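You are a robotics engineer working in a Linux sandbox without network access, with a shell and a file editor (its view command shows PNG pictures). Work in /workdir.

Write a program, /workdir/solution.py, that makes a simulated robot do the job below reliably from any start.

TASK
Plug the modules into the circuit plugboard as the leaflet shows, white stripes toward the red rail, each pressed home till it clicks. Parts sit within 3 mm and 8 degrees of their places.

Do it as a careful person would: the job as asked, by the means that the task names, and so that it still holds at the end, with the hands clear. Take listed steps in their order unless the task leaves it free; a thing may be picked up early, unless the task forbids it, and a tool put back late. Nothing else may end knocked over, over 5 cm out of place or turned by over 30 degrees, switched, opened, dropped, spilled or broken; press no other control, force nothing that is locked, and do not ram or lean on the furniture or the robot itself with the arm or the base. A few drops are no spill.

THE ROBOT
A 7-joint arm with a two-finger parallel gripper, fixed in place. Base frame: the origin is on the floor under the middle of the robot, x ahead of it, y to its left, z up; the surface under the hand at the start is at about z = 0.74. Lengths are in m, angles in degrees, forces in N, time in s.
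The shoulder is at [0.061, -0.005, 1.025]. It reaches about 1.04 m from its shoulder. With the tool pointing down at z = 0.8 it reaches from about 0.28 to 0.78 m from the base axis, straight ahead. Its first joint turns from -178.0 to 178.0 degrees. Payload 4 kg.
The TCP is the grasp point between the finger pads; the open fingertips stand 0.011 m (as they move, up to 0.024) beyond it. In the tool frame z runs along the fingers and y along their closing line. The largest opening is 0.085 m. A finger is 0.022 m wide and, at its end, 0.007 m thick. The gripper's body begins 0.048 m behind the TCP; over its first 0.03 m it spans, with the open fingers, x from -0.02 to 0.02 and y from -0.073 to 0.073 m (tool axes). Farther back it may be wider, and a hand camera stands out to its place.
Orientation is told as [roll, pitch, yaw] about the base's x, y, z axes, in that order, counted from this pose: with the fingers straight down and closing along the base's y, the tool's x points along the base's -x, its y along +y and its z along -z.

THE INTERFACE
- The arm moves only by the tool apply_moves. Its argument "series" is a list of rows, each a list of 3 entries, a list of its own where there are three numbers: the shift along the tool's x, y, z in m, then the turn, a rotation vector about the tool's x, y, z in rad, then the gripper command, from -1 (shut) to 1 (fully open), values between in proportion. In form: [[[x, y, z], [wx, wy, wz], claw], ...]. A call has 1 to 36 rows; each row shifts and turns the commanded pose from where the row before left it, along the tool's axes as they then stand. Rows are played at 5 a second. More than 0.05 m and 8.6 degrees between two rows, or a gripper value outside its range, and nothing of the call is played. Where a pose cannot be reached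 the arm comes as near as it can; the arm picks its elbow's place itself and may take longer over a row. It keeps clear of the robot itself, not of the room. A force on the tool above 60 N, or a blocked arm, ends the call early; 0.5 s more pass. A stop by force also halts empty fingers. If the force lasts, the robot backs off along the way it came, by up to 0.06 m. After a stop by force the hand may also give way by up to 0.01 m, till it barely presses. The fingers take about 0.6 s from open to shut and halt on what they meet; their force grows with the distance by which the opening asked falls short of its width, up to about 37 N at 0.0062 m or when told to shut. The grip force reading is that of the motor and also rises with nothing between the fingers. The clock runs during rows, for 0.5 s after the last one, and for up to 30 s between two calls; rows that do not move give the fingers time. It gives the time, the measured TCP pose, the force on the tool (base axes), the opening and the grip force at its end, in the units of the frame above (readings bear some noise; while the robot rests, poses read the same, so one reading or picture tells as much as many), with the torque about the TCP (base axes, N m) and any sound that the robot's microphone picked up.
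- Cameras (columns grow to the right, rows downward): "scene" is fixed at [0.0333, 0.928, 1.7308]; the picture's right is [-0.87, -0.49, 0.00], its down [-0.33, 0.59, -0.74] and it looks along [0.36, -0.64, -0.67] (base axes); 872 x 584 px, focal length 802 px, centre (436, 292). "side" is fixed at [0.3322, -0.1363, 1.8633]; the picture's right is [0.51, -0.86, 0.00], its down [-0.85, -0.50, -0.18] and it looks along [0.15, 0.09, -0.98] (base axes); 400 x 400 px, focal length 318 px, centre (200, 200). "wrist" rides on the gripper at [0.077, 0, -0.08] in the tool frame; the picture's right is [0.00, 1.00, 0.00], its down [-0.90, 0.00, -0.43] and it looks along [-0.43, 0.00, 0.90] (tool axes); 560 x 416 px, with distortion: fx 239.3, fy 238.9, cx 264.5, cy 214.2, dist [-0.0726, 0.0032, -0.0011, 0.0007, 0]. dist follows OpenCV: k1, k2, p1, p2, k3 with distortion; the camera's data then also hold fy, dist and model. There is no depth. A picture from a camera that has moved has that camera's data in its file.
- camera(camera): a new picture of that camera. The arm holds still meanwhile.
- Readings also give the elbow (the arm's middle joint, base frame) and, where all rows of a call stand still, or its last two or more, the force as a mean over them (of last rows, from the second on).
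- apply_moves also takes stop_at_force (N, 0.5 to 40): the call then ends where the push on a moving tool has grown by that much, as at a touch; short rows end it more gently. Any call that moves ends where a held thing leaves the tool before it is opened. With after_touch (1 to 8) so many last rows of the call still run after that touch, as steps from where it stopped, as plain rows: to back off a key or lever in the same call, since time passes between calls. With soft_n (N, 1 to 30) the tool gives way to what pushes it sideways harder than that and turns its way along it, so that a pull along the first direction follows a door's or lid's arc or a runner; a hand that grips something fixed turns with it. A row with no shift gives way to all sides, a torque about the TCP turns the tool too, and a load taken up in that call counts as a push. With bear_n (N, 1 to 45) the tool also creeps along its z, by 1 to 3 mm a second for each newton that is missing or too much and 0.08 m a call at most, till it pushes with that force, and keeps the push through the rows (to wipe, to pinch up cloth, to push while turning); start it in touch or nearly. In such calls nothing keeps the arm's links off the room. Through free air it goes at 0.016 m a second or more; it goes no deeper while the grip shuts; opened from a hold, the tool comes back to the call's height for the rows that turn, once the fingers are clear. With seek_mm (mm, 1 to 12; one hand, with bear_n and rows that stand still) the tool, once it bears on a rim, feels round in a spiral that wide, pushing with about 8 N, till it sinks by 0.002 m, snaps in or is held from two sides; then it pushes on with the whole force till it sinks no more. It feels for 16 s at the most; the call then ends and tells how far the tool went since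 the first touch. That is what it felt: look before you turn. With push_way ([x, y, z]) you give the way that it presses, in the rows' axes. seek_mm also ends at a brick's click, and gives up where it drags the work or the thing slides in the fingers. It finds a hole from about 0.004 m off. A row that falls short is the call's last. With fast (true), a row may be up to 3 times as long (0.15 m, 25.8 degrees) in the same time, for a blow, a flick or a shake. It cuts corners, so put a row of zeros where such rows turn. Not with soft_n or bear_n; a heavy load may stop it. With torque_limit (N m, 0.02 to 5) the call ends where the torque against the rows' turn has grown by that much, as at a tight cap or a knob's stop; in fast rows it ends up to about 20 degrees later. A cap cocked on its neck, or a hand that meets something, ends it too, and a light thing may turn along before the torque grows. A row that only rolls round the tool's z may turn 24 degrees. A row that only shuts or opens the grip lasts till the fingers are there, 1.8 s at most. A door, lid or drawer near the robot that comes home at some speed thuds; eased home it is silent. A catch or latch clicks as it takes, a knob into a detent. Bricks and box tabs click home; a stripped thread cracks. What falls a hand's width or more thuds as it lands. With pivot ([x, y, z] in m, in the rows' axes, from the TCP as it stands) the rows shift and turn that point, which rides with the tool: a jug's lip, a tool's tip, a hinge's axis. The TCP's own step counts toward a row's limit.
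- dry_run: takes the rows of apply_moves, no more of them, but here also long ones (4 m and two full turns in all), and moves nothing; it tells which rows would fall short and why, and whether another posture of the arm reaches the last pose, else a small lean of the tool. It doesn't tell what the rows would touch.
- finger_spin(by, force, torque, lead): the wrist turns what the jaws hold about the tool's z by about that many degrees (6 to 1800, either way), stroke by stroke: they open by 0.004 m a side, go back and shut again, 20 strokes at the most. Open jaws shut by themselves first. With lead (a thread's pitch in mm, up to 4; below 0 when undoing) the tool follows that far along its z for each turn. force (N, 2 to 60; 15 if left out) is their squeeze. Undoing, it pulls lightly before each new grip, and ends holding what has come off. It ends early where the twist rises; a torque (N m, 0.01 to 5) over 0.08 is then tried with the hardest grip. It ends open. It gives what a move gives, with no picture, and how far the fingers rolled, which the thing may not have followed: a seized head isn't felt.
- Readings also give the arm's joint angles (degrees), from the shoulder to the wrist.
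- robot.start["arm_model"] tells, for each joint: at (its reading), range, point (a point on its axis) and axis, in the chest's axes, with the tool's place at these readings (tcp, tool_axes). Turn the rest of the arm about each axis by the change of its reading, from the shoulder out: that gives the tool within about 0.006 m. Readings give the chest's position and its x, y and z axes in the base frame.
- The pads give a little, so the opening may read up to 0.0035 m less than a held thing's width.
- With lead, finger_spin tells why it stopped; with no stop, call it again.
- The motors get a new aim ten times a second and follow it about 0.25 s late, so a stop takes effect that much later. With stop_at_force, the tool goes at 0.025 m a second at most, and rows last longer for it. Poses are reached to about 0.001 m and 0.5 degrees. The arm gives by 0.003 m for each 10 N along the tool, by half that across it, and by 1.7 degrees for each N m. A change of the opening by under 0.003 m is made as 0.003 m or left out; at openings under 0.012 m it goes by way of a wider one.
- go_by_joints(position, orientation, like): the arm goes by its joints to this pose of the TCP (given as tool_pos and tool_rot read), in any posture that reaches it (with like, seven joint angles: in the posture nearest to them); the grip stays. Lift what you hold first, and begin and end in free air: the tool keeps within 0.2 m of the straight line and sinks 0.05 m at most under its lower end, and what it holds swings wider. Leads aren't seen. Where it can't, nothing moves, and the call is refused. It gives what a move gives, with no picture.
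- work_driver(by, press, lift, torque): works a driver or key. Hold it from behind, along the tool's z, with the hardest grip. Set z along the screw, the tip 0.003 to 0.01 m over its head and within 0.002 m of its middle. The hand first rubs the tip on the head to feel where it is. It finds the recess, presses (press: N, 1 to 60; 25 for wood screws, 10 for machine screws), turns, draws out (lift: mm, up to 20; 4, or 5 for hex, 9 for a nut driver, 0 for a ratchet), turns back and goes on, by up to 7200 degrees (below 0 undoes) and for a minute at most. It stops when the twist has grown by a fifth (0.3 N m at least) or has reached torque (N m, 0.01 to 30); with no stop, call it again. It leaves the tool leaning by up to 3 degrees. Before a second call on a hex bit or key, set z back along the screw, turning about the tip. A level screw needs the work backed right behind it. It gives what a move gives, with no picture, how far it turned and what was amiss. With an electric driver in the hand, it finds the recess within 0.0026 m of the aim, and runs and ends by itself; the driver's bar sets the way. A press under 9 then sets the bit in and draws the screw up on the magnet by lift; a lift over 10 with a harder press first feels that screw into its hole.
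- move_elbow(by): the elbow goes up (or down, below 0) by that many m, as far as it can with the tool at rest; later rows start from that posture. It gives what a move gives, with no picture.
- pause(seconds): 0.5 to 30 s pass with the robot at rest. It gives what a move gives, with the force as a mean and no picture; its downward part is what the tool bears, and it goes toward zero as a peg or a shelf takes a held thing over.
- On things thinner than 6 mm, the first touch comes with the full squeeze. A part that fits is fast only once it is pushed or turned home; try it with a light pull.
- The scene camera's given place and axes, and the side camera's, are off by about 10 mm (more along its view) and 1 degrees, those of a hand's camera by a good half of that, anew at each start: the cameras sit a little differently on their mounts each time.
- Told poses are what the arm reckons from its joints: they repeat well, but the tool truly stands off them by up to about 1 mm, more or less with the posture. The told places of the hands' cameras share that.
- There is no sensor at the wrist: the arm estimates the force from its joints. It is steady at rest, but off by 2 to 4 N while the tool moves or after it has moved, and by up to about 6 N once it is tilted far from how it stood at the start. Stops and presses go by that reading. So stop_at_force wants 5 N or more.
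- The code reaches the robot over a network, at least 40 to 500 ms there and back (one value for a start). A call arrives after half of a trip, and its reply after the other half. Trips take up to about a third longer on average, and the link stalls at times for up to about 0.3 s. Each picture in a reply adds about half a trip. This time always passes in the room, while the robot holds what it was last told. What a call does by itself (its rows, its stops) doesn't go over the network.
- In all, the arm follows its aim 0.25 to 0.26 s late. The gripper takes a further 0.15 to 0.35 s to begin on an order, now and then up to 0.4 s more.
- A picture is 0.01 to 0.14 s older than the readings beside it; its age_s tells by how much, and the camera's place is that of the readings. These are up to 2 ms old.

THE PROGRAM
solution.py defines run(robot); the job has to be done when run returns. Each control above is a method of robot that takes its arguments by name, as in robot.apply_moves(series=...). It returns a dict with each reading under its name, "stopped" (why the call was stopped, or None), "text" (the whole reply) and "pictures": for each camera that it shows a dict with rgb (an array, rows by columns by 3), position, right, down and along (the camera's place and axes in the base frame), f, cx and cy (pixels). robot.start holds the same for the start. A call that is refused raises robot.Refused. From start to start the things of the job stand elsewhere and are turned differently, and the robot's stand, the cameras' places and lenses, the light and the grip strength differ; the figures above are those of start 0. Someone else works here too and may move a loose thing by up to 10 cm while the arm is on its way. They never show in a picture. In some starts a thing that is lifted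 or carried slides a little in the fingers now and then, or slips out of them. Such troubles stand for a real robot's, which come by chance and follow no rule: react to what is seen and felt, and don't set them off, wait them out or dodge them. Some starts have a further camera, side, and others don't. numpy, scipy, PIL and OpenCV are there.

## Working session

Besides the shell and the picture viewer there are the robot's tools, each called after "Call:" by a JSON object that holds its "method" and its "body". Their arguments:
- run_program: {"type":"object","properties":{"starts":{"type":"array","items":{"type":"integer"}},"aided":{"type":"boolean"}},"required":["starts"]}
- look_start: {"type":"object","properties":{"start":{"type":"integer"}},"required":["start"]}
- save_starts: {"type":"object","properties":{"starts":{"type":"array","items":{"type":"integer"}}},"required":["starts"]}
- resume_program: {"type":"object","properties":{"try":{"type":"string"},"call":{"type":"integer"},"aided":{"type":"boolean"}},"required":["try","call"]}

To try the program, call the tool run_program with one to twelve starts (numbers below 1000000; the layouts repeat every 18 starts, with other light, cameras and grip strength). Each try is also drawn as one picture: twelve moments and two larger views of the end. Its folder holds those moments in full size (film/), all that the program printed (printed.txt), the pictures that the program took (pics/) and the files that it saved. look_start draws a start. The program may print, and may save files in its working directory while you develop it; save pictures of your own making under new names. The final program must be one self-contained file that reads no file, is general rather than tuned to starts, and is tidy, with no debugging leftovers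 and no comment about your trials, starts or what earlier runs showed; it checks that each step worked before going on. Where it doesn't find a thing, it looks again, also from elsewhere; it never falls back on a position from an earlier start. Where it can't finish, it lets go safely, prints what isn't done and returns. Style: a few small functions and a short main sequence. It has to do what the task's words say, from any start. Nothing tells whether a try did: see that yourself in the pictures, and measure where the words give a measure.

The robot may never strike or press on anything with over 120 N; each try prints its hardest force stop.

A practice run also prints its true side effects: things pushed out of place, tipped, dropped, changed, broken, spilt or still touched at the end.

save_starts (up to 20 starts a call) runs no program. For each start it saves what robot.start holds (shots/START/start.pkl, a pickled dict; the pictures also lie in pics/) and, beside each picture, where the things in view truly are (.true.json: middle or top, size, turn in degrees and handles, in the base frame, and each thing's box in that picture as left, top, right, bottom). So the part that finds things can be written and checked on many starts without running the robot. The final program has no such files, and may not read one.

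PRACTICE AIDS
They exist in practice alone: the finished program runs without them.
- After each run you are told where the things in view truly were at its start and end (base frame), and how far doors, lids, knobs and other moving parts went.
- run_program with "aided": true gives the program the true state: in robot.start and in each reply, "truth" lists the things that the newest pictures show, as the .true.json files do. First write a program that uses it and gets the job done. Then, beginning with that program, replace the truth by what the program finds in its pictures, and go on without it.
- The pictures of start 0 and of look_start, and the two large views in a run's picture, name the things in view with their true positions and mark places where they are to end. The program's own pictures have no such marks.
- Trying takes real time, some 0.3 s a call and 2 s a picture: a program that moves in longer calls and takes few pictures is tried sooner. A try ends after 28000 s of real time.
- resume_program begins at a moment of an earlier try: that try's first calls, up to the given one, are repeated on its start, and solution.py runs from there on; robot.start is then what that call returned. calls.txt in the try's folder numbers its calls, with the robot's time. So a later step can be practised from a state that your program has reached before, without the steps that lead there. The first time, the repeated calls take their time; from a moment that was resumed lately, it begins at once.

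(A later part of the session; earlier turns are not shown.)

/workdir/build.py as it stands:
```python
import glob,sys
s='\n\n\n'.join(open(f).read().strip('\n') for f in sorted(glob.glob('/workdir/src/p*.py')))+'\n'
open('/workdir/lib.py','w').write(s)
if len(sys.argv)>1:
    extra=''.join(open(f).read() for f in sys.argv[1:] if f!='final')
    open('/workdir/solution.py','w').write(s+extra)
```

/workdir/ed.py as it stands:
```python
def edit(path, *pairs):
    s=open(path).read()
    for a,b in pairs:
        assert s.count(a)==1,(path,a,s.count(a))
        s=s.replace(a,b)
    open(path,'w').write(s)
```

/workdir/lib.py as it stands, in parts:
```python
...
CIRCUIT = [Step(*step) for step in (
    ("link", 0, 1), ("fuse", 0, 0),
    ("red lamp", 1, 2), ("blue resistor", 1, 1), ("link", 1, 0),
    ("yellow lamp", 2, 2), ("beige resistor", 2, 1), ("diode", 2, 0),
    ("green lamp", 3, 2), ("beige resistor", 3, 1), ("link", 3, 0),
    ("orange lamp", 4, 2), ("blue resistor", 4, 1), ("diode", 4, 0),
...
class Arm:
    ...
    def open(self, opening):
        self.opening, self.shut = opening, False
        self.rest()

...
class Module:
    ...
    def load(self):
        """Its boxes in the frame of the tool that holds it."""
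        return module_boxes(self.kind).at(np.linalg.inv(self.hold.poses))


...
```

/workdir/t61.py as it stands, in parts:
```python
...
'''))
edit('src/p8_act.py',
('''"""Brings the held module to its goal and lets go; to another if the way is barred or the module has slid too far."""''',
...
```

```bash
cd /workdir && cat src/p6*.py src/p7*.py
```

```text
# ---------------------------------------------------------------- choosing grips

SIDE_ROOM = 0.0025
REGRIP_COST, FIRM_HOLD, HOPELESS = 5.0, 3.0, 28.0


def module_boxes(kind):
    """The body, the pins and the part on top."""
    length, height = (0.0045, 0.020) if kind.endswith("lamp") else (0.013, 0.0146)
    return Boxes.spanning(np.outer(BODY, (-1, 1)).ravel(), (-0.002, 0.002, -0.0115, 0.0115, -BODY[2] - PIN_LENGTH, 0),
                          (-0.004, 0.004, -length, length, 0, height))


@dataclass
class Grips:
    """Tool poses in a module's frame, the widths gripped, and how poor a hold each gives."""
    poses: np.ndarray
    widths: np.ndarray
    flaws: np.ndarray

    def __getitem__(self, which):
        return Grips(self.poses[which], self.widths[which], self.flaws[which])


def rated_grips(poses):
    """Judges grips by how much of each pad bears on the module, how centrally, and how squarely."""
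    closing, ticks = poses[:, :3, 1], grid(*[np.linspace(-0.9, 0.9, 10)] * 2)
    by_ends = np.int32(abs(closing[:, 1]) > abs(closing[:, 0]))
    normal, across = np.eye(3)[by_ends, None], np.eye(3)[1 - by_ends, None]
    widths, flaws = np.round(2 * abs(closing) @ BODY / 0.002) * 0.002, 0
    face = (ticks[:, :1] * across + ticks[:, 1:] * UP) * BODY
    for side in (-1, 1):
        x, _, z = carry(np.linalg.inv(poses), face + side * normal * BODY).T
        padded = (ramp(abs(x), 0.012, 0.010) * ramp(z - fingertip(widths), 0.001, -0.001)).T + 1e-6
        area = padded.mean(1) * 4 * BODY[2] * (across[:, 0] @ BODY)
        off_centre = np.linalg.norm((face * padded[..., None]).sum(1), axis=1) / padded.sum(1)
        flaws = np.maximum(flaws, (0.00018 / area) ** 2 + (off_centre / 0.009) ** 2)
    skew = np.degrees(np.arccos(np.minimum(abs(closing).max(1), 1)))
    return Grips(poses, widths, flaws + np.where(skew > 0.1, FIRM_HOLD + skew / 4, 0))


@functools.cache
def square_grips():
    """Grips across the sides or the ends, from all round, at several depths and offsets (mm)."""
    options = grid((0, 1), (-1, 1), np.radians(range(0, 360, 10)), (-7.5, -6, -4, -2, 0, 2, 4, 7), (-8, -3, 0, 3, 8))
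    axis, side, angle, depth, offset = options.T[..., None]
    closing, across = side * np.eye(3)[np.int32(axis[:, 0])], np.eye(3)[1 - np.int32(axis[:, 0])]
    fingers = np.sin(angle) * across - np.cos(angle) * UP
    broad, tips = np.cross(closing, fingers), fingertip(2 * abs(closing) @ BODY)[:, None]
    places = (depth / 1000 - tips) * fingers + offset / 1000 * broad
    grips = rated_grips(pose(np.stack([broad, closing, fingers], -1), places))
    return grips[grips.flaws < 14]


@functools.cache
def all_grips():
    """The square grips and many skewed ones, which reach into tight or far places."""
    random, square = np.random.default_rng(0), square_grips()
    poses = square.poses[random.choice(np.nonzero(square.flaws < 4)[0], 40000)]
    steps = random.normal(size=(2, len(poses), 3))
    poses = pose(turn(steps[0] * 0.15)) @ poses @ pose(position=steps[1] * (0.003, 0, 0.002))
    parts = [square] + [rated_grips(part) for part in np.split(poses, 10)]
    grips = Grips(*map(np.concatenate, zip(*[(part.poses, part.widths, part.flaws) for part in parts])))
    return grips[grips.flaws < 20]


def way_out(tools):
    """The direction in which open fingers leave a module: as nearly upward as the pads allow."""
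    closing = tools[..., :3, 1]
    return unit(UP - closing * closing[..., 2:])


def grip_costs(arm, frame, grips, obstacles):
    """For each grip on a module at a pose: how awkward it is to have the hand there (infinite: it can't be)."""
    tools = frame @ grips.poses
    lean = np.degrees(np.arccos(np.clip(-tools[:, 2, 2], -1, 1)))
    usable, costs = (lean < 63) & (abs(tools[:, 2, 1]) < 0.72), np.full(len(tools), np.inf)
    for rise in (0, HOVER):
        usable[usable] = arm.reaches(shifted(tools[usable], rise * way_out(tools[usable])))
    close = obstacles.near(frame[:3, 3], 0.14)
    for width in np.unique(grips.widths[usable]):
        which, opened = np.nonzero(usable & (grips.widths == width))[0], finger_boxes(width + 2 * SIDE_ROOM)
        gaps = clearance(tools[which], opened + finger_boxes(width), close, 0.008)
        for rise in (0.4 * HOVER, HOVER):
            slanting = (gaps > -0.002) & (abs(tools[which, 2, 1]) > 0.15)
            above = shifted(tools[which[slanting]], rise * way_out(tools[which[slanting]]))
            gaps[slanting] = np.minimum(gaps[slanting], clearance(above, opened, close, 0.008))
        which, gaps = which[gaps > -0.002], gaps[gaps > -0.002]
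        room = clearance(tools[which], HAND_BODY, obstacles.near(frame[:3, 3], 0.42))
        cost = (lean[which] / 45) ** 2 + 8 * np.exp(-gaps / 0.0012) + 10 * np.exp(-np.maximum(room, 0) / 0.006)
        costs[which] = np.where(room > 0.005, cost, np.inf)
    return costs


def clear_spot(board, obstacles):
    """A roomy point on the table, before the board."""
    spots = grid((0.44, 0.41, 0.38), board[1, 3] + np.arange(-0.3, 0.31, 0.05), [TABLE_Z])
    room = np.minimum(-obstacles.depths(spots + UP * 0.004)[1:].max(0), 0.12)
    return spots[np.argmax(room - 0.1 * np.linalg.norm(spots - board[:3, 3], axis=1))]


def resting_places(spot):
    """Poses in which to let go of a module at a spot on the table, and those in which it then rests.

    It is laid on a side, stood on an end, or tipped from upside down far enough to fall on its side.
    """
    rests = [(0, 90, 0), (0, -90, 0), (90, 0, 0), (-90, 0, 0)]
    tips = turn(np.radians([rests + [(0, 122, 0), (0, -122, 0)], rests + rests[:2]]))
    rotations = (turn(np.outer(np.radians(range(0, 360, 30)), UP))[:, None] @ tips[:, None]).reshape(2, -1, 3, 3)
    return pose(rotations, spot + (abs(rotations[..., 2, :]) @ BODY)[..., None] * UP)


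def upright(frame):
    return frame[2, 2] > 0.99


@dataclass
class Plan:
    """The cheapest way on from a grip: to the slot, or to a stop (table or tray holes) that offers a better grip."""

    arm: Arm
    slots: np.ndarray
    stops: np.ndarray
    rests: np.ndarray
    obstacles: Boxes
    mishaps: list

    def costs(self, frame, grips):
        """For each grip, the cost of having the hand at a module's pose; it is higher where the hand has failed."""
        costs = grip_costs(self.arm, frame, grips, self.obstacles)
        for mishap in self.mishaps:
            distance, angle = apart(frame @ grips.poses, mishap)
            costs += 6 * np.exp(-(distance / 0.01) ** 2 - (angle / 20) ** 2)
        return costs

    def placing(self, frames, grips):
        """For each pose and grip, the cost of leaving the module there. Pins need a firm hold."""
        firmness = np.where(grips.flaws < FIRM_HOLD, grips.flaws, np.inf)
        return np.array([self.costs(frame, grips) + (firmness if upright(frame) else 0) for frame in frames])

    def stop_values(self):
        """For each stop, the cost of all that follows it."""
        grips = square_grips()
        taking = np.array([self.costs(frame, grips) for frame in self.rests]) + grips.flaws
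        stopping, onward = self.placing(self.stops, grips), self.placing(self.slots, grips).min(0)
        for _ in range(3):
            values = REGRIP_COST + (taking + onward).min(1)
            onward = np.minimum(onward, (stopping + values[:, None]).min(0))
        return values

    def choose(self, grips, taking):
        """The best grip, given the cost of taking each; and the pose to bring the module to."""
        best = np.argsort(taking + grips.flaws)[:min(np.isfinite(taking).sum(), 2500)]
        grips, taking = grips[best], (taking + grips.flaws)[best]
        costs = taking + self.placing(self.slots, grips)
        if costs.min(initial=np.inf) > taking.min(initial=np.inf) + REGRIP_COST + 2:
            costs = np.vstack([costs, taking + self.placing(self.stops, grips) + self.stop_values[:, None]])
        if not np.isfinite(costs).any():
            raise Setback("no grip leads to the slot")
        goal, grip = np.unravel_index(costs.argmin(), costs.shape)
        return grips[grip], np.concatenate([self.slots, self.stops])[goal]


# ---------------------------------------------------------------- what the robot knows of the table

PRESENT = 36
UNSEEN_BOXES = TABLE_BOXES + Boxes.spanning((0.15, 1.3, -1, 1, TABLE_Z, 0.82), (0.8, 1.3, -1, 1, TABLE_Z, 1.02))


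@dataclass(eq=False)
class Module:
    kind: str
    frame: np.ndarray
    hold: Grips = None
    has_clicked: bool = False

    @property
    def place(self):
        return self.frame[:3, 3]

    def load(self):
        """Its boxes in the frame of the tool that holds it."""
        return module_boxes(self.kind).at(np.linalg.inv(self.hold.poses))


class Bench:
    """The arm, the camera's mount, and where the board, the fixtures and the modules are believed to be."""

    def __init__(self, robot):
        self.arm, self.mount, self.surveys, self.in_doubt = Arm(robot), np.eye(4), 0, True
        self.board = self.white = self.held = None
        self.fixtures, self.holes, self.loose = UNSEEN_BOXES, np.zeros((0, 4, 4)), []
        self.todo, self.mishaps, self.vacant = list(CIRCUIT), [], []

    def slot(self, step):
        return self.board @ slot_in_board(step)

    def next_slots(self):
        """The poses in which the module of the next step is rightly plugged in."""
        return self.slot(self.todo[0]) @ same_turns(self.todo[0].kind)

    def plugged(self):
        return [Module(step.kind, self.slot(step), has_clicked=True) for step in CIRCUIT if step not in self.todo]

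    def solids(self):
        return self.fixtures if self.board is None else self.fixtures + BOARD_BOXES.at(self.board)

    def obstacles(self, besides=None):
        modules = [module for module in self.plugged() + self.loose if module is not besides]
        return sum([module_boxes(module.kind).at(module.frame) for module in modules], self.solids())

    def look(self):
        picture = self.arm.call("camera", camera="wrist")["pictures"]["wrist"]
        return View(picture, self.arm.tool, self.arm.state["finger_gap"], self.mount)

    def look_from(self, tools):
        """A list with the view from the first of the tool poses that can be reached; empty if none can."""
        for tool in tools:
            if self.arm.travel(tool, self.obstacles()):
                return [self.look()]
        return []

    def track_board(self, views):
        self.board = adjust_board(views, self.board, sockets_of(self.todo))[0]

    def patches(self, views, kind, place, besides=None):
        obstacles = self.obstacles(besides).near(place, 0.15)
        return [Patch(view, place, kind, self.white, obstacles) for view in views]

    def plan(self, module):
        """The ways to bring a module to the next slot."""
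        obstacles, body = self.obstacles(module), Boxes(pose()[None], BODY[None])
        free = self.holes[clearance(shifted(self.holes, UP * 0.004), body, obstacles) > 0.002]
        stops, rests = [np.array([*frames, *free]) for frames in resting_places(clear_spot(self.board, obstacles))]
        return Plan(self.arm, self.next_slots(), stops, rests, obstacles, self.mishaps)


def overlook(bench, x, y, pitch):
    """A view from high above the table, from as near to x, y as the arm can go."""
    tools = [pitched_pose((x - back, y, 0.96 - 0.0012 * pitch), 180, pitch) for back in np.arange(0, 0.25, 0.04)]
    return bench.look_from([tool for tool in tools if bench.arm.reaches(tool)])


def find_board(bench):
    """Finds the empty board by its sockets and calibrates the camera on them."""
    views = []
    for y, (x, pitch) in itertools.product((0.06, -0.1, 0.22), ((0.66, 25), (0.52, 0))):
        views += overlook(bench, x, y, pitch)
        board = guess_board(views)
        if board is not None and len(views) > 1:
            break
    else:
        raise Setback("the board isn't found")
    x, y = min(board[0, 3], 0.62), board[1, 3]
    for dx, dy, z, yaw, pitch in ((0, -0.06, 0.91, 90, 30), (-0.05, 0.08, 0.92, 100, -12), (0, 0.06, 0.91, 270, 30)):
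        views += bench.look_from([pitched_pose((x + dx, y + dy, z), yaw, pitch)])
    board, mount, matches = adjust_board(views, board, SOCKETS, np.eye(4), (0.03, 0.03, 0.005, 0.002))
    if matches < 50:
        raise Setback("the camera isn't calibrated")
    board = board_by_rails(views, board_white(views, board), board[2, 3])
    bench.board, bench.mount, bench.white = board, mount, board_white(views, board)
    return views


def best_views(views, place):
    """The three views that show a place most steeply, closely and wholly."""
    around = place + grid((-0.015, 0.015), (-0.015, 0.015), [0])
    merits = [unit(view.eye - place)[2] ** 2 / np.linalg.norm(view.eye - place)
              * sample(view.unhidden(), view.pixels(around)).mean() ** 2 for view in views]
    return [views[k] for k in np.argsort(merits)[::-1][:3] if merits[k] > 0]


def among(place, others, radius):
    """How many of the other places lie within a radius of a place."""
    return sum(np.linalg.norm(place - other) < radius for other in others)


def sightings(bench, views, kind, places, count):
    """Fits a kind of module at the places in turn, till so many are certain; yields each with its sureness."""
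    certain = []
    for tried, place in enumerate(places):
        if len(certain) >= count and tried >= count + 3:
            break
        patches = [] if among(place, certain, 0.022) else bench.patches(best_views(views, place), kind, place)
        if patches:
            module = Module(kind, fit_module(patches, kind, place, bench.solids())[0][0])
            sureness = evidence(patches, kind, module.frame) - 15 * among(module.place, bench.vacant, 0.015)
            if sureness > 1.4 * PRESENT and not among(module.place, certain, 0.016):
                certain.append(module.place)
            yield sureness, module


def find_modules(bench, views, edges):
    """Takes stock of the modules that aren't plugged in yet; searches longest for the kind that is needed next."""
    known, bench.loose, found, solids = bench.loose, [], [], bench.solids()
    wanted, taken = [step.kind for step in bench.todo], [module.place for module in bench.plugged()]
    for kind, spots in spot_modules(views, bench.white, bench.board).items():
        spots = [spot + UP * (0.018 if solids.contain(spot) else 0) for spot in spots]
        places = [place for place in [module.place for module in known if module.kind == kind] + spots
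                  if edges[0] + 0.012 < place[1] < edges[1] - 0.012
                  and not among(place, taken, 0.022) and not solids.contain(place)]
        if kind in wanted:
            found += sightings(bench, views, kind, places[:100 if kind == wanted[0] else 15], wanted.count(kind))
    for sureness, module in sorted(found, key=lambda pair: -pair[0]):
        if sureness > 0.75 * PRESENT and module.kind in wanted and not among(module.place, taken, 0.016):
            wanted.remove(module.kind)
            taken.append(module.place)
            bench.loose.append(module)


def survey(bench):
    """Looks over the whole table, each time from slightly other places, and takes stock."""
    bench.arm.opening = FULL_OPENING
    calibration = find_board(bench) if bench.board is None else []
    dx, dy = 0.04 * np.sin(2.4 * bench.surveys), 0.05 * np.sin(1.5 * bench.surveys)
    bench.surveys += 1
    lanes = bench.board[1, 3] + np.clip(np.linspace(-0.38, 0.38, 5) + dy, -0.41, 0.41)
    views = [view for x, pitch, ys in ((0.52, 0, lanes), (0.66, 25, lanes[::-1])) for y in ys
             for view in overlook(bench, x + dx, y, pitch)]
    if len(views) < 4:
        raise Setback("the table can't be overlooked")
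    bench.board = board_by_rails(views, bench.white, bench.board[2, 3])
    if calibration:
        bench.board, bench.mount, _ = adjust_board(views + calibration, bench.board, SOCKETS, bench.mount)
    bench.track_board(views)
    edges = find_table_edges(views, bench.white, bench.board)
    trays, bench.fixtures = find_fixtures(views, bench.white, bench.board, edges)
    bench.holes = find_holes(views, trays)
    find_modules(bench, views, edges)
    bench.in_doubt = False


def measure(bench, module):
    """Looks at a module from close by till its pose is beyond doubt. One that has clicked needs less proof."""
    views, sure, enough = [], False, PRESENT / 2 if module.has_clicked else PRESENT
    bench.arm.opening = FULL_OPENING
    for _ in range(4):
        views += bench.look_from(next_viewpoints(bench.arm, module.place, bench.obstacles(module), views))
        if len(views) < 2:
            continue
        patches = bench.patches(views, module.kind, module.place, module)
        frames, scores = fit_module(patches, module.kind, module.place, bench.solids())
        likely = evidence(patches, module.kind, frames[0]) > enough
        sure = likely and evidence(patches[-1:], module.kind, frames[0]) > enough / 2
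        if not likely and len(views) > 2:
            break
        if sure:
            module.frame = levelled(frames)[0] if upright(frames[0]) else frames[0]
            rivals = apart(frames[:, None], frames[0] @ same_turns(module.kind))[1].min(1) > 25
            if scores[0] - scores[rivals].max(initial=0) > 30:
                break
    if not sure:
        bench.vacant.append(module.place)
        raise Setback(f"the {module.kind} isn't where it was")
    bench.track_board(views)


def measure_in_hand(bench, module):
    """Corrects the hold on a module by a picture: it can have slid along the pads and turned between them."""
    view = bench.look()
    expected = view.tool @ np.linalg.inv(module.hold.poses)
    hand = finger_boxes(module.hold.widths + 0.001).at(view.tool)
    patch = Patch(view, expected[:3, 3], module.kind, bench.white, hand, in_hand=True)
    closing = abs(module.hold.poses[:3, 1]).round()

    def scorer(blur):
        def score(frames):
            distance, angle = apart(frames, expected)
            surprise = 6 * np.log1p((distance / 0.002) ** 2 + (angle / 5) ** 2)
            return patch.score(frames, sketch(module.kind), blur) - surprise
        return score

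    frames = np.repeat(expected[None], 6, 0)
    frames, _ = climb(scorer(0.001), frames, 0.005 * (1 - closing), 0.2 * closing, 8)
    frames = np.concatenate([expected[None], frames])
    frames, scores = climb(scorer(0.0005), frames, 0.0012 * (1 - closing), 0.05 * closing, 10)
    module.frame = frames[scores.argmax()]
    module.hold = rated_grips((np.linalg.inv(module.frame) @ view.tool)[None])[0]
    bench.track_board([view])
```

```bash
cd /workdir && cat src/p8*.py
```

```text
# ---------------------------------------------------------------- handling a module

def roomiest_opening(tool, width, obstacles):
    """The opening that shares the room best between the module and what stands beside it."""
    rooms = np.array([SIDE_ROOM, 0.004, 0.0055, 0.007])
    gaps = np.array([clearance(tool[None], finger_boxes(width + 2 * room), obstacles)[0] for room in rooms])
    fits = gaps >= np.minimum(rooms - 0.001, gaps[0] - 0.0002)
    return width + 2 * rooms[fits].max()


def mishap(bench, tool, what):
    """A setback at a tool pose, which plans will shun from now on."""
    bench.mishaps.append(tool)
    return Setback(what)


def take(bench, module, grip):
    """Grips a module, if a last look shows it still in its place, and lifts it."""
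    arm, tool = bench.arm, module.frame @ grip.poses
    arm.opening = roomiest_opening(tool, grip.widths, bench.obstacles(module))
    if not arm.travel(shifted(tool, HOVER * way_out(tool)), bench.obstacles()):
        raise mishap(bench, tool, f"there is no clear way to the {module.kind}")
    patches = bench.patches([bench.look()], module.kind, module.place, module)
    if patches[0].seen[76:116, 76:116].mean() > 0.7 and evidence(patches, module.kind, module.frame) < PRESENT / 6:
        raise mishap(bench, tool, f"the {module.kind} isn't under the fingers")
    arm.slide(tool, step=0.005, stop_at_force=8)
    if apart(arm.tool, tool)[0] > 0.0035:
        raise mishap(bench, tool, "the fingers met something")
    bench.held, module.hold = module, grip
    if not -0.008 < arm.grip() - grip.widths < 0.003:
        let_go(bench, module)
        raise mishap(bench, tool, f"the fingers missed the {module.kind}")
    if not arm.rise() or arm.state["ft_force"][2] < -9:
        arm.slide(tool, step=0.004, stop_at_force=20)
        let_go(bench, module)
        raise mishap(bench, tool, f"the {module.kind} doesn't come free")


def let_go(bench, module):
    """Opens the fingers and draws them off the module."""
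    arm = bench.arm
    module.frame = arm.tool @ np.linalg.inv(module.hold.poses)
    arm.open(roomiest_opening(arm.tool, module.hold.widths, bench.obstacles(module)))
    bench.held = module.hold = None
    if not arm.rise(way_out(arm.aim)):
        raise Setback("the fingers don't get clear")


def lower(arm, tool, quick, beyond):
    """Goes down towards a tool pose, by feel from a height over it on; returns how far above it the tool ends."""
    arm.slide(shifted(tool, UP * quick), step=0.005, stop_at_force=12)
    arm.slide(shifted(tool, -UP * beyond), step=0.002, stop_at_force=6)
    return arm.tool[2, 3] - tool[2, 3]


def push(arm, rows, way=np.zeros(3), **options):
    """Presses straight down for so many rows, with the tool at rest or going a level way."""
    poses = shifted(arm.aim, np.linspace(0 * way, way, rows))
    arm.play(poses, push_way=(arm.aim[:3, :3].T @ -UP).tolist(), **options)
    arm.aim[:3, 3] = arm.tool[:3, 3]


def insert(bench, module, goal, force):
    """Feels the pins of the held module into a pair of holes and pushes; tells whether they went in."""
    arm = bench.arm
    arm.clicked = False
    height = lower(arm, goal @ module.hold.poses, PIN_LENGTH + 0.005, 0)
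    if height > PIN_LENGTH + 0.01:
        raise Setback(f"something is in the way of the {module.kind}")
    if not arm.clicked and (force > 20 or height > 0.003):
        push(arm, 3, bear_n=force, seek_mm=4)
        if arm.state["ft_force"][2] > 15:
            push(arm, 20, bear_n=8, soft_n=3)
    if arm.clicked:
        return True
    measure_in_hand(bench, module)
    return abs(module.frame[2, 3] - goal[2, 3]) < PIN_LENGTH / 2


def put(bench, module, goal):
    """Brings the held module to its goal and lets go; to another goal if the way is barred or it has slid too far."""
    arm, obstacles = bench.arm, bench.obstacles(module)
    for _ in range(5):
        if goal is None:
            goal = bench.plan(module).choose(module.hold[None], np.zeros(1))[1]
        tool = goal @ module.hold.poses
        if not arm.travel(shifted(tool, UP * HOVER), obstacles, module.load()):
            bench.mishaps.append(tool)
            goal = None
            continue
        if not upright(goal):
            lower(arm, tool, 0.008, 0.002)
            return let_go(bench, module)
        measure_in_hand(bench, module)
        if grip_costs(arm, shifted(goal, UP * 0.004), module.hold[None], obstacles)[0] > 12:
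            goal = None
            continue
        in_board = goal[2, 3] > BOARD_TOP + BODY[2] / 2
        if in_board:
            goal = min(bench.next_slots(), key=lambda slot: apart(slot, goal)[1])
        if insert(bench, module, goal, 42 if in_board else 10):
            return let_go(bench, module)
        arm.rise()
    raise mishap(bench, tool, f"the {module.kind} doesn't find its holes")


def touch_top(bench, module, opening, yaws, pitches):
    """Sets the fingertips on the middle of a module's top, at the first pitch and yaw that will do."""
    arm, obstacles = bench.arm, bench.obstacles(module)
    arm.opening = opening
    pitch, yaw = grid(pitches, yaws).T
    tools = pitched_pose(module.place + UP * (abs(module.frame[2, :3]) @ BODY), yaw, pitch)
    tools = tools @ pose(position=np.outer(np.sign(pitch), (0.011, 0, 0)) - UP * fingertip(opening))
    tools = tools[arm.reaches(tools) & (clearance(tools, hand_boxes(opening), obstacles) > 0.002)]
    if not any(arm.travel(shifted(tool, UP * 0.02), bench.obstacles()) for tool in tools[:10]):
        raise Setback(f"the {module.kind} is out of reach")
    arm.slide(shifted(arm.aim, -UP * 0.024), step=0.004, stop_at_force=6)


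def press_home(bench, module):
    """Presses on a module's top with the fingertips, either side of the part there, till it clicks."""
    arm, yaw = bench.arm, np.degrees(np.arctan2(bench.board[1, 0], bench.board[0, 0]))
    touch_top(bench, module, 0.013, (yaw + 90, yaw - 90), (0, 10, -10, 20, -20))
    if not arm.clicked:
        push(arm, 20, bear_n=45, soft_n=3)
    if not arm.clicked:
        arm.slide(shifted(arm.aim, -UP * 0.005), step=0.001)
    push(arm, 20, bear_n=2, soft_n=3)
    arm.rise()


def drag_out(bench, module, plan):
    """Draws a module that lies too tight or too far for a grip to a better place, with the fingertips on its top."""
    def drawback(way):
        path = shifted(module.frame, np.outer((0.2, 0.5, 1), way) + UP * 0.002)
        blocked = clearance(path, module_boxes(module.kind), plan.obstacles).min() < 0
        taking = (plan.costs(shifted(module.frame, way), grips) + grips.flaws).min()
        return 100 * blocked + min(50, taking) + way @ module.place

    grips = square_grips()
    way = min(turn(np.outer(np.radians(range(0, 360, 30)), UP)) @ (0.05, 0, 0), key=drawback)
    touch_top(bench, module, 0.0, range(0, 360, 30), sorted(range(-60, 61, 15), key=abs))
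    push(bench.arm, 15, way, bear_n=6)
    bench.arm.rise()
    module.frame = shifted(module.frame, 0.8 * way)


def free_hand(bench):
    """Lifts the fingers clear, and lays down on the table what they still hold."""
    arm, module = bench.arm, bench.held
    arm.rise(way_out(arm.aim) if module is None else UP)
    if module is not None and arm.state["finger_gap"] > 0.012:
        obstacles = bench.obstacles(module)
        tools = pitched_pose(clear_spot(bench.board, obstacles) + UP * 0.1, np.array([180, 135, 225, 90, 270]), 0)
        any(arm.travel(tool, obstacles, module.load()) for tool in tools)
        arm.slide(shifted(arm.aim, UP * (TABLE_Z - arm.aim[2, 3])), step=0.005, stop_at_force=6)
    if module is not None:
        let_go(bench, module)


# ---------------------------------------------------------------- the job

def move_on(bench, module):
    """Takes a module by the best grip and brings it to the next slot, or to a stop on the way there."""
    plan, grips = bench.plan(module), all_grips()
    costs = plan.costs(module.frame, grips)
    if (costs + grips.flaws).min() > HOPELESS:
        return drag_out(bench, module, plan)
    grip, goal = plan.choose(grips, costs)
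    take(bench, module, grip)
    put(bench, module, goal)


def plug_in(bench, module):
    """Works a module into the next slot, in as many grips as it takes, till it is seen to sit home.

    One that sits home beside its slot shows that the board has moved.
    """
    presses = 0
    for _ in range(9):
        measure(bench, module)
        slots = bench.next_slots()
        offset, askew = module.place - slots[0, :3, 3], apart(slots, module.frame)[1].min()
        aside, proud, bench.arm.clicked = np.linalg.norm(offset[:2]), offset[2], False
        if aside > 0.015 or proud > PIN_LENGTH - 0.002 or askew > 12 or presses == 3:
            move_on(bench, module)
            presses, module.has_clicked = 0, bench.arm.clicked
        elif (module.has_clicked and proud < 0.0012 and askew < 4) or (presses and proud < 0.002):
            if aside > 0.0015:
                bench.board, bench.in_doubt = shifted(bench.board, offset * (1, 1, 0)), aside > 0.0035
            return
        else:
            press_home(bench, module)
            presses, module.has_clicked = presses + 1, module.has_clicked or bench.arm.clicked
    raise Setback(f"the {module.kind} doesn't get home")


def next_module(bench, attempt):
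    """A module for the next step: one on the board, else the most upright; on later attempts, another."""
    kind, board = bench.todo[0].kind, BOARD_BOXES.at(bench.board)
    modules = sorted([module for module in bench.loose if module.kind == kind], key=lambda module: -module.frame[2, 2])
    if not modules:
        raise Setback(f"no {kind} is to be seen")
    aboard = [module for module in modules if board.grown(0.004).contain(module.place - UP * 0.03)]
    return aboard[0] if aboard else modules[attempt // 2 % len(modules)]


def do_next_step(bench):
    """Does the first step that is left, looking round anew after each setback; tells whether it is done."""
    bench.mishaps = []
    for attempt in range(10):
        try:
            if bench.in_doubt:
                free_hand(bench)
                survey(bench)
            module = next_module(bench, attempt)
            plug_in(bench, module)
        except Setback as setback:
            print(f"Step {CIRCUIT.index(bench.todo[0]) + 1}: {setback}.")
            bench.in_doubt = True
        else:
            bench.loose.remove(module)
            del bench.todo[0]
            return True
    return False


def check_step(bench, step):
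    """Looks whether a step's module still sits home, and sees to it if not; tells whether it does."""
    bench.todo, bench.loose = [step], [Module(step.kind, bench.slot(step), has_clicked=True)]
    return do_next_step(bench)


def withdraw(bench):
    """Frees the hand and parks it high above the table."""
    try:
        free_hand(bench)
        bench.arm.opening = FULL_OPENING
        bench.arm.travel(pitched_pose((0.45, bench.arm.aim[1, 3] / 2, 1.0), 180, 0), bench.obstacles())
    except Setback as setback:
        print(f"The hand isn't parked: {setback}.")


def run(robot):
    bench = Bench(robot)
    done = all(do_next_step(bench) for _ in CIRCUIT) and all(check_step(bench, step) for step in CIRCUIT[::-1])
    withdraw(bench)
    if done:
        print("All modules are plugged in and sit home.")
    for step in bench.todo:
        print(f"Not done: the {step.kind} in column {step.column + 1}, row {step.row + 1}.")
```

```bash
cd /workdir && ls shots | wc -l && ls shots/0 shots/0/pics 2>/dev/null && python3 - <<'E'
import json,glob,collections
fs=sorted(glob.glob('shots/*/**/*scene*.true.json',recursive=True)+glob.glob('shots/*/*scene*.true.json'))
fs=sorted(set(fs))
print(len(fs))
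d=json.load(open(fs[0]))
print(type(d), list(d)[:5] if isinstance(d,dict) else d[0])
E
```

```text
82
shots/0:
pics
start.pkl

shots/0/pics:
000_scene.json
000_scene.png
000_scene.true.json
000_side.json
000_side.png
000_side.true.json
000_wrist.json
000_wrist.png
000_wrist.true.json
82
<class 'dict'> ['time_s', 'things']
```

```bash
cd /workdir && cat ed.py && ls start0/pics && ls v | head -50
```

```text
def edit(path, *pairs):
    s=open(path).read()
    for a,b in pairs:
        assert s.count(a)==1,(path,a,s.count(a))
        s=s.replace(a,b)
    open(path,'w').write(s)
000_scene.json
000_scene.png
000_side.json
000_side.png
000_wrist.json
000_wrist.png
a.png
b.png
links.png
o_007_start11.png
o_007_start2.png
o_007_start5.png
```

```bash
cd /workdir && python3 - <<'E'
import json,glob,collections,pickle,numpy as np,cv2,os
d=json.load(open('shots/0/pics/000_scene.true.json'))
for t in d['things']: print({k:t[k] for k in t if k in('name','middle','size','turn')} if isinstance(t,dict) else t)
E
```

```text
{'name': 'circuit plugboard', 'size': [0.31, 0.23, 0.03]}
{'name': 'fuse module', 'size': [0.022, 0.038, 0.038]}
{'name': 'link module', 'size': [0.022, 0.038, 0.037]}
{'name': 'link module', 'size': [0.022, 0.038, 0.037]}
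{'name': 'blue resistor module', 'size': [0.022, 0.038, 0.038]}
{'name': 'red lamp module', 'size': [0.022, 0.038, 0.044]}
{'name': 'diode module', 'size': [0.022, 0.038, 0.038]}
{'name': 'beige resistor module', 'size': [0.022, 0.038, 0.038]}
{'name': 'yellow lamp module', 'size': [0.022, 0.038, 0.044]}
{'name': 'link module', 'size': [0.022, 0.038, 0.037]}
{'name': 'beige resistor module', 'size': [0.022, 0.038, 0.038]}
{'name': 'green lamp module', 'size': [0.022, 0.038, 0.044]}
{'name': 'diode module', 'size': [0.022, 0.038, 0.038]}
{'name': 'blue resistor module', 'size': [0.022, 0.038, 0.038]}
{'name': 'orange lamp module', 'size': [0.022, 0.038, 0.044]}
{'name': 'right module tray', 'size': [0.26, 0.31, 0.021]}
```

```bash
cd /workdir && python3 - <<'E'
import json,glob,collections,pickle,numpy as np,cv2,os
sets=collections.Counter()
names=collections.Counter()
for s in sorted(map(int,os.listdir('shots'))):
    c=collections.Counter()
    for f in glob.glob(f'shots/{s}/pics/*.true.json'):
        d=json.load(open(f))
        cc=collections.Counter(t['name'] for t in d['things'])
        c|=cc
    names|=c
print(names)
d=json.load(open('shots/0/pics/000_scene.true.json'))
print(d['things'][0])
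for t in d['things']:
    if 'leaf' in t['name']: print(t)
E
ls runs/032_start203 runs/032_start203/film | head -40
```

```text
Counter({'link module': 3, 'blue resistor module': 2, 'diode module': 2, 'beige resistor module': 2, 'circuit plugboard': 1, 'fuse module': 1, 'red lamp module': 1, 'yellow lamp module': 1, 'green lamp module': 1, 'orange lamp module': 1, 'right module tray': 1, 'left module tray': 1, 'sandwich press switch': 1, 'empty can': 1})
{'name': 'circuit plugboard', 'centre': [0.622, -0.017, 0.755], 'size': [0.31, 0.23, 0.03], 'yaw': -88.0, 'tilt': 0, 'foot_top_z': [0.74, 0.77], 'box': [326, 216, 518, 363]}
runs/032_start203:
calls.txt
events.pkl
film
film.png
log.txt
pics
printed.txt
solution.py

runs/032_start203/film:
00_0s.png
01_39s.png
02_90s.png
03_134s.png
04_191s.png
05_238s.png
06_331s.png
07_412s.png
08_568s.png
09_783s.png
10_869s.png
11_1014s.png
```

```bash
cd /workdir && python3 - <<'E'
import json,glob,pickle,numpy as np,cv2,os
tiles=[]
for s in range(18):
    p=f'shots/{s}/pics/000_scene'
    if not os.path.exists(p+'.png'): print('no',s); continue
    im=cv2.imread(p+'.png'); j=json.load(open(p+'.json')); t=json.load(open(p+'.true.json'))
    b=[x for x in t['things'] if 'plugboard' in x['name']][0]
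    if s==0: print(j)
    tiles.append(cv2.resize(im,(436,292),interpolation=cv2.INTER_AREA))
rows=[np.hstack(tiles[i:i+3]) for i in range(0,18,3)]
cv2.imwrite('v/a.png',np.vstack(rows))
E
```

```text
{'position': [0.0333, 0.928, 1.7308], 'right': [-0.8723, -0.489, 0.0], 'down': [-0.3294, 0.5876, -0.7391], 'along': [0.3614, -0.6447, -0.6736], 'f': 802.3, 'cx': 436.0, 'cy': 292.0, 'age_s': 0.08}
```

View /workdir/v/a.png

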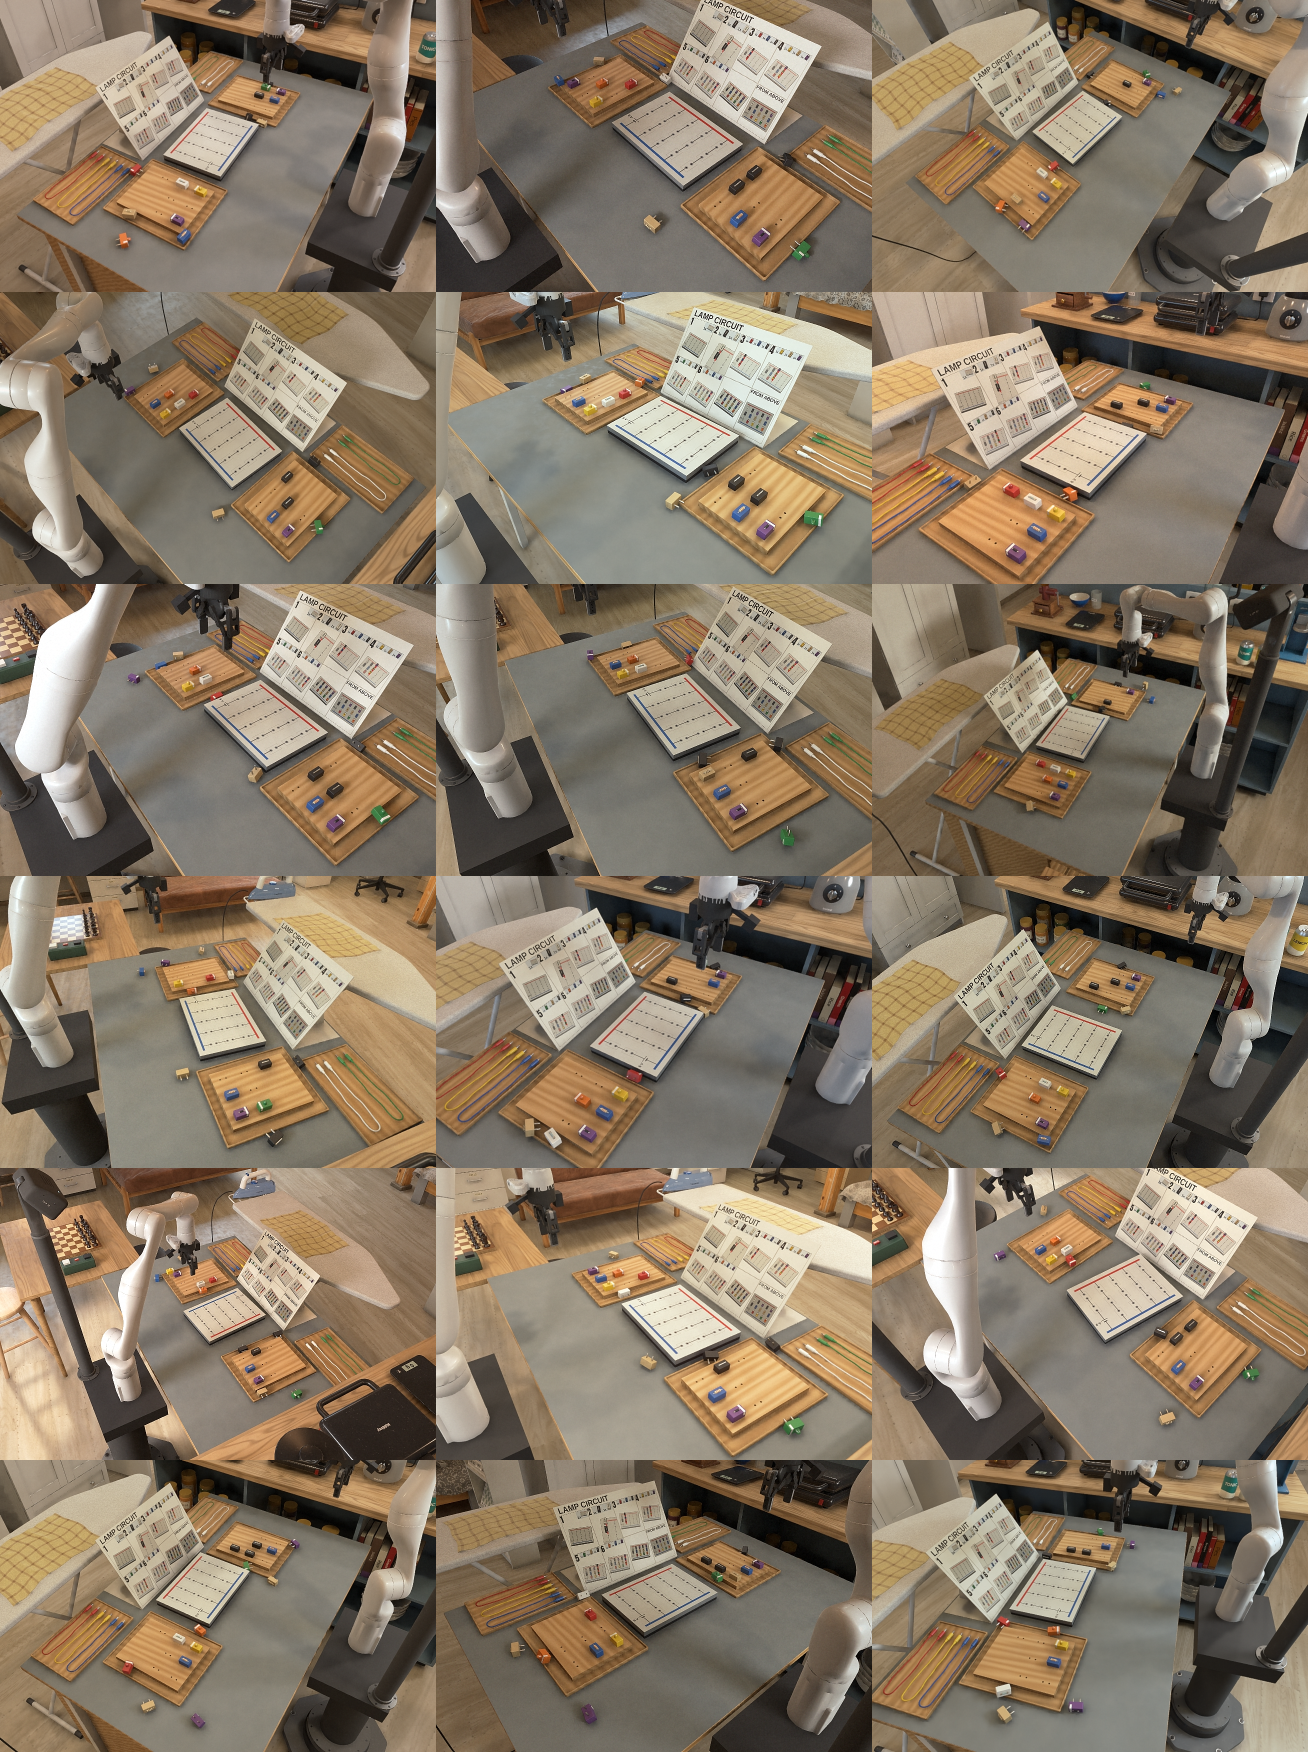

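```bash
cd /workdir && cp -r src src_bak6 && python3 - <<'E'
from ed import edit
edit('src/p8_act.py',
("""        except Setback as setback:
            print(f"Step {CIRCUIT""","""        except (Setback, ValueError) as setback:  # A fit that gets no data raises ValueError.
            print(f"Step {CIRCUIT"""))
E
python3 build.py final && cmp lib.py solution.py && wc solution.py && python3 -m py_compile solution.py && grep -nE "open\(|pickle|json|truth|import |print\(|TODO|debug|start [0-9]|os\.|sys\." solution.py; awk 'length>120' solution.py | wc -l; grep -n "^\s*#\|  # " solution.py; python3 -m pyflakes solution.py 2>&1 | head; tail -15 solution.py; cp solution.py solution_final_candidate.py
```

```text
 1644 10078 82339 solution.py
8:import collections
9:import functools
10:import itertools
11:from dataclasses import dataclass, field
13:import cv2
14:import numpy as np
15:from scipy import ndimage
16:from scipy.optimize import least_squares
17:from scipy.spatial import cKDTree
18:from scipy.spatial.transform import Rotation
318:    def open(self, opening):
1436:    arm.open(roomiest_opening(arm.tool, module.hold.widths, bench.obstacles(module)))
1612:            print(f"Step {CIRCUIT.index(bench.todo[0]) + 1}: {setback}.")
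1634:        print(f"The hand isn't parked: {setback}.")
1642:        print("All modules are plugged in and sit home.")
1644:        print(f"Not done: the {step.kind} in column {step.column + 1}, row {step.row + 1}.")
0
20:# The leaflet's steps. Columns count from the battery, rows from the red rail.
30:# Sizes in m. A module's frame lies in the middle of its body: y towards the stripe, z away from the pins.
46:# ---------------------------------------------------------------- geometry
165:# ---------------------------------------------------------------- the arm
371:# ---------------------------------------------------------------- pictures
434:# ---------------------------------------------------------------- the board
539:# ---------------------------------------------------------------- the other things on the table
716:# ---------------------------------------------------------------- where to look from
748:# ---------------------------------------------------------------- measuring a module
750:# A body's redness and blueness, their spreads along and across the hue, and its range of brightness.
971:# ---------------------------------------------------------------- spotting modules
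1012:# ---------------------------------------------------------------- choosing grips
1176:# ---------------------------------------------------------------- what the robot knows of the table
1394:# ---------------------------------------------------------------- handling a module
1554:# ---------------------------------------------------------------- the job
1611:        except (Setback, ValueError) as setback:  # A fit that gets no data raises ValueError.
python3.13: No module named pyflakes
        free_hand(bench)
        bench.arm.opening = FULL_OPENING
        bench.arm.travel(pitched_pose((0.45, bench.arm.aim[1, 3] / 2, 1.0), 180, 0), bench.obstacles())
    except Setback as setback:
        print(f"The hand isn't parked: {setback}.")


def run(robot):
    bench = Bench(robot)
    done = all(do_next_step(bench) for _ in CIRCUIT) and all(check_step(bench, step) for step in CIRCUIT[::-1])
    withdraw(bench)
    if done:
        print("All modules are plugged in and sit home.")
    for step in bench.todo:
        print(f"Not done: the {step.kind} in column {step.column + 1}, row {step.row + 1}.")
```

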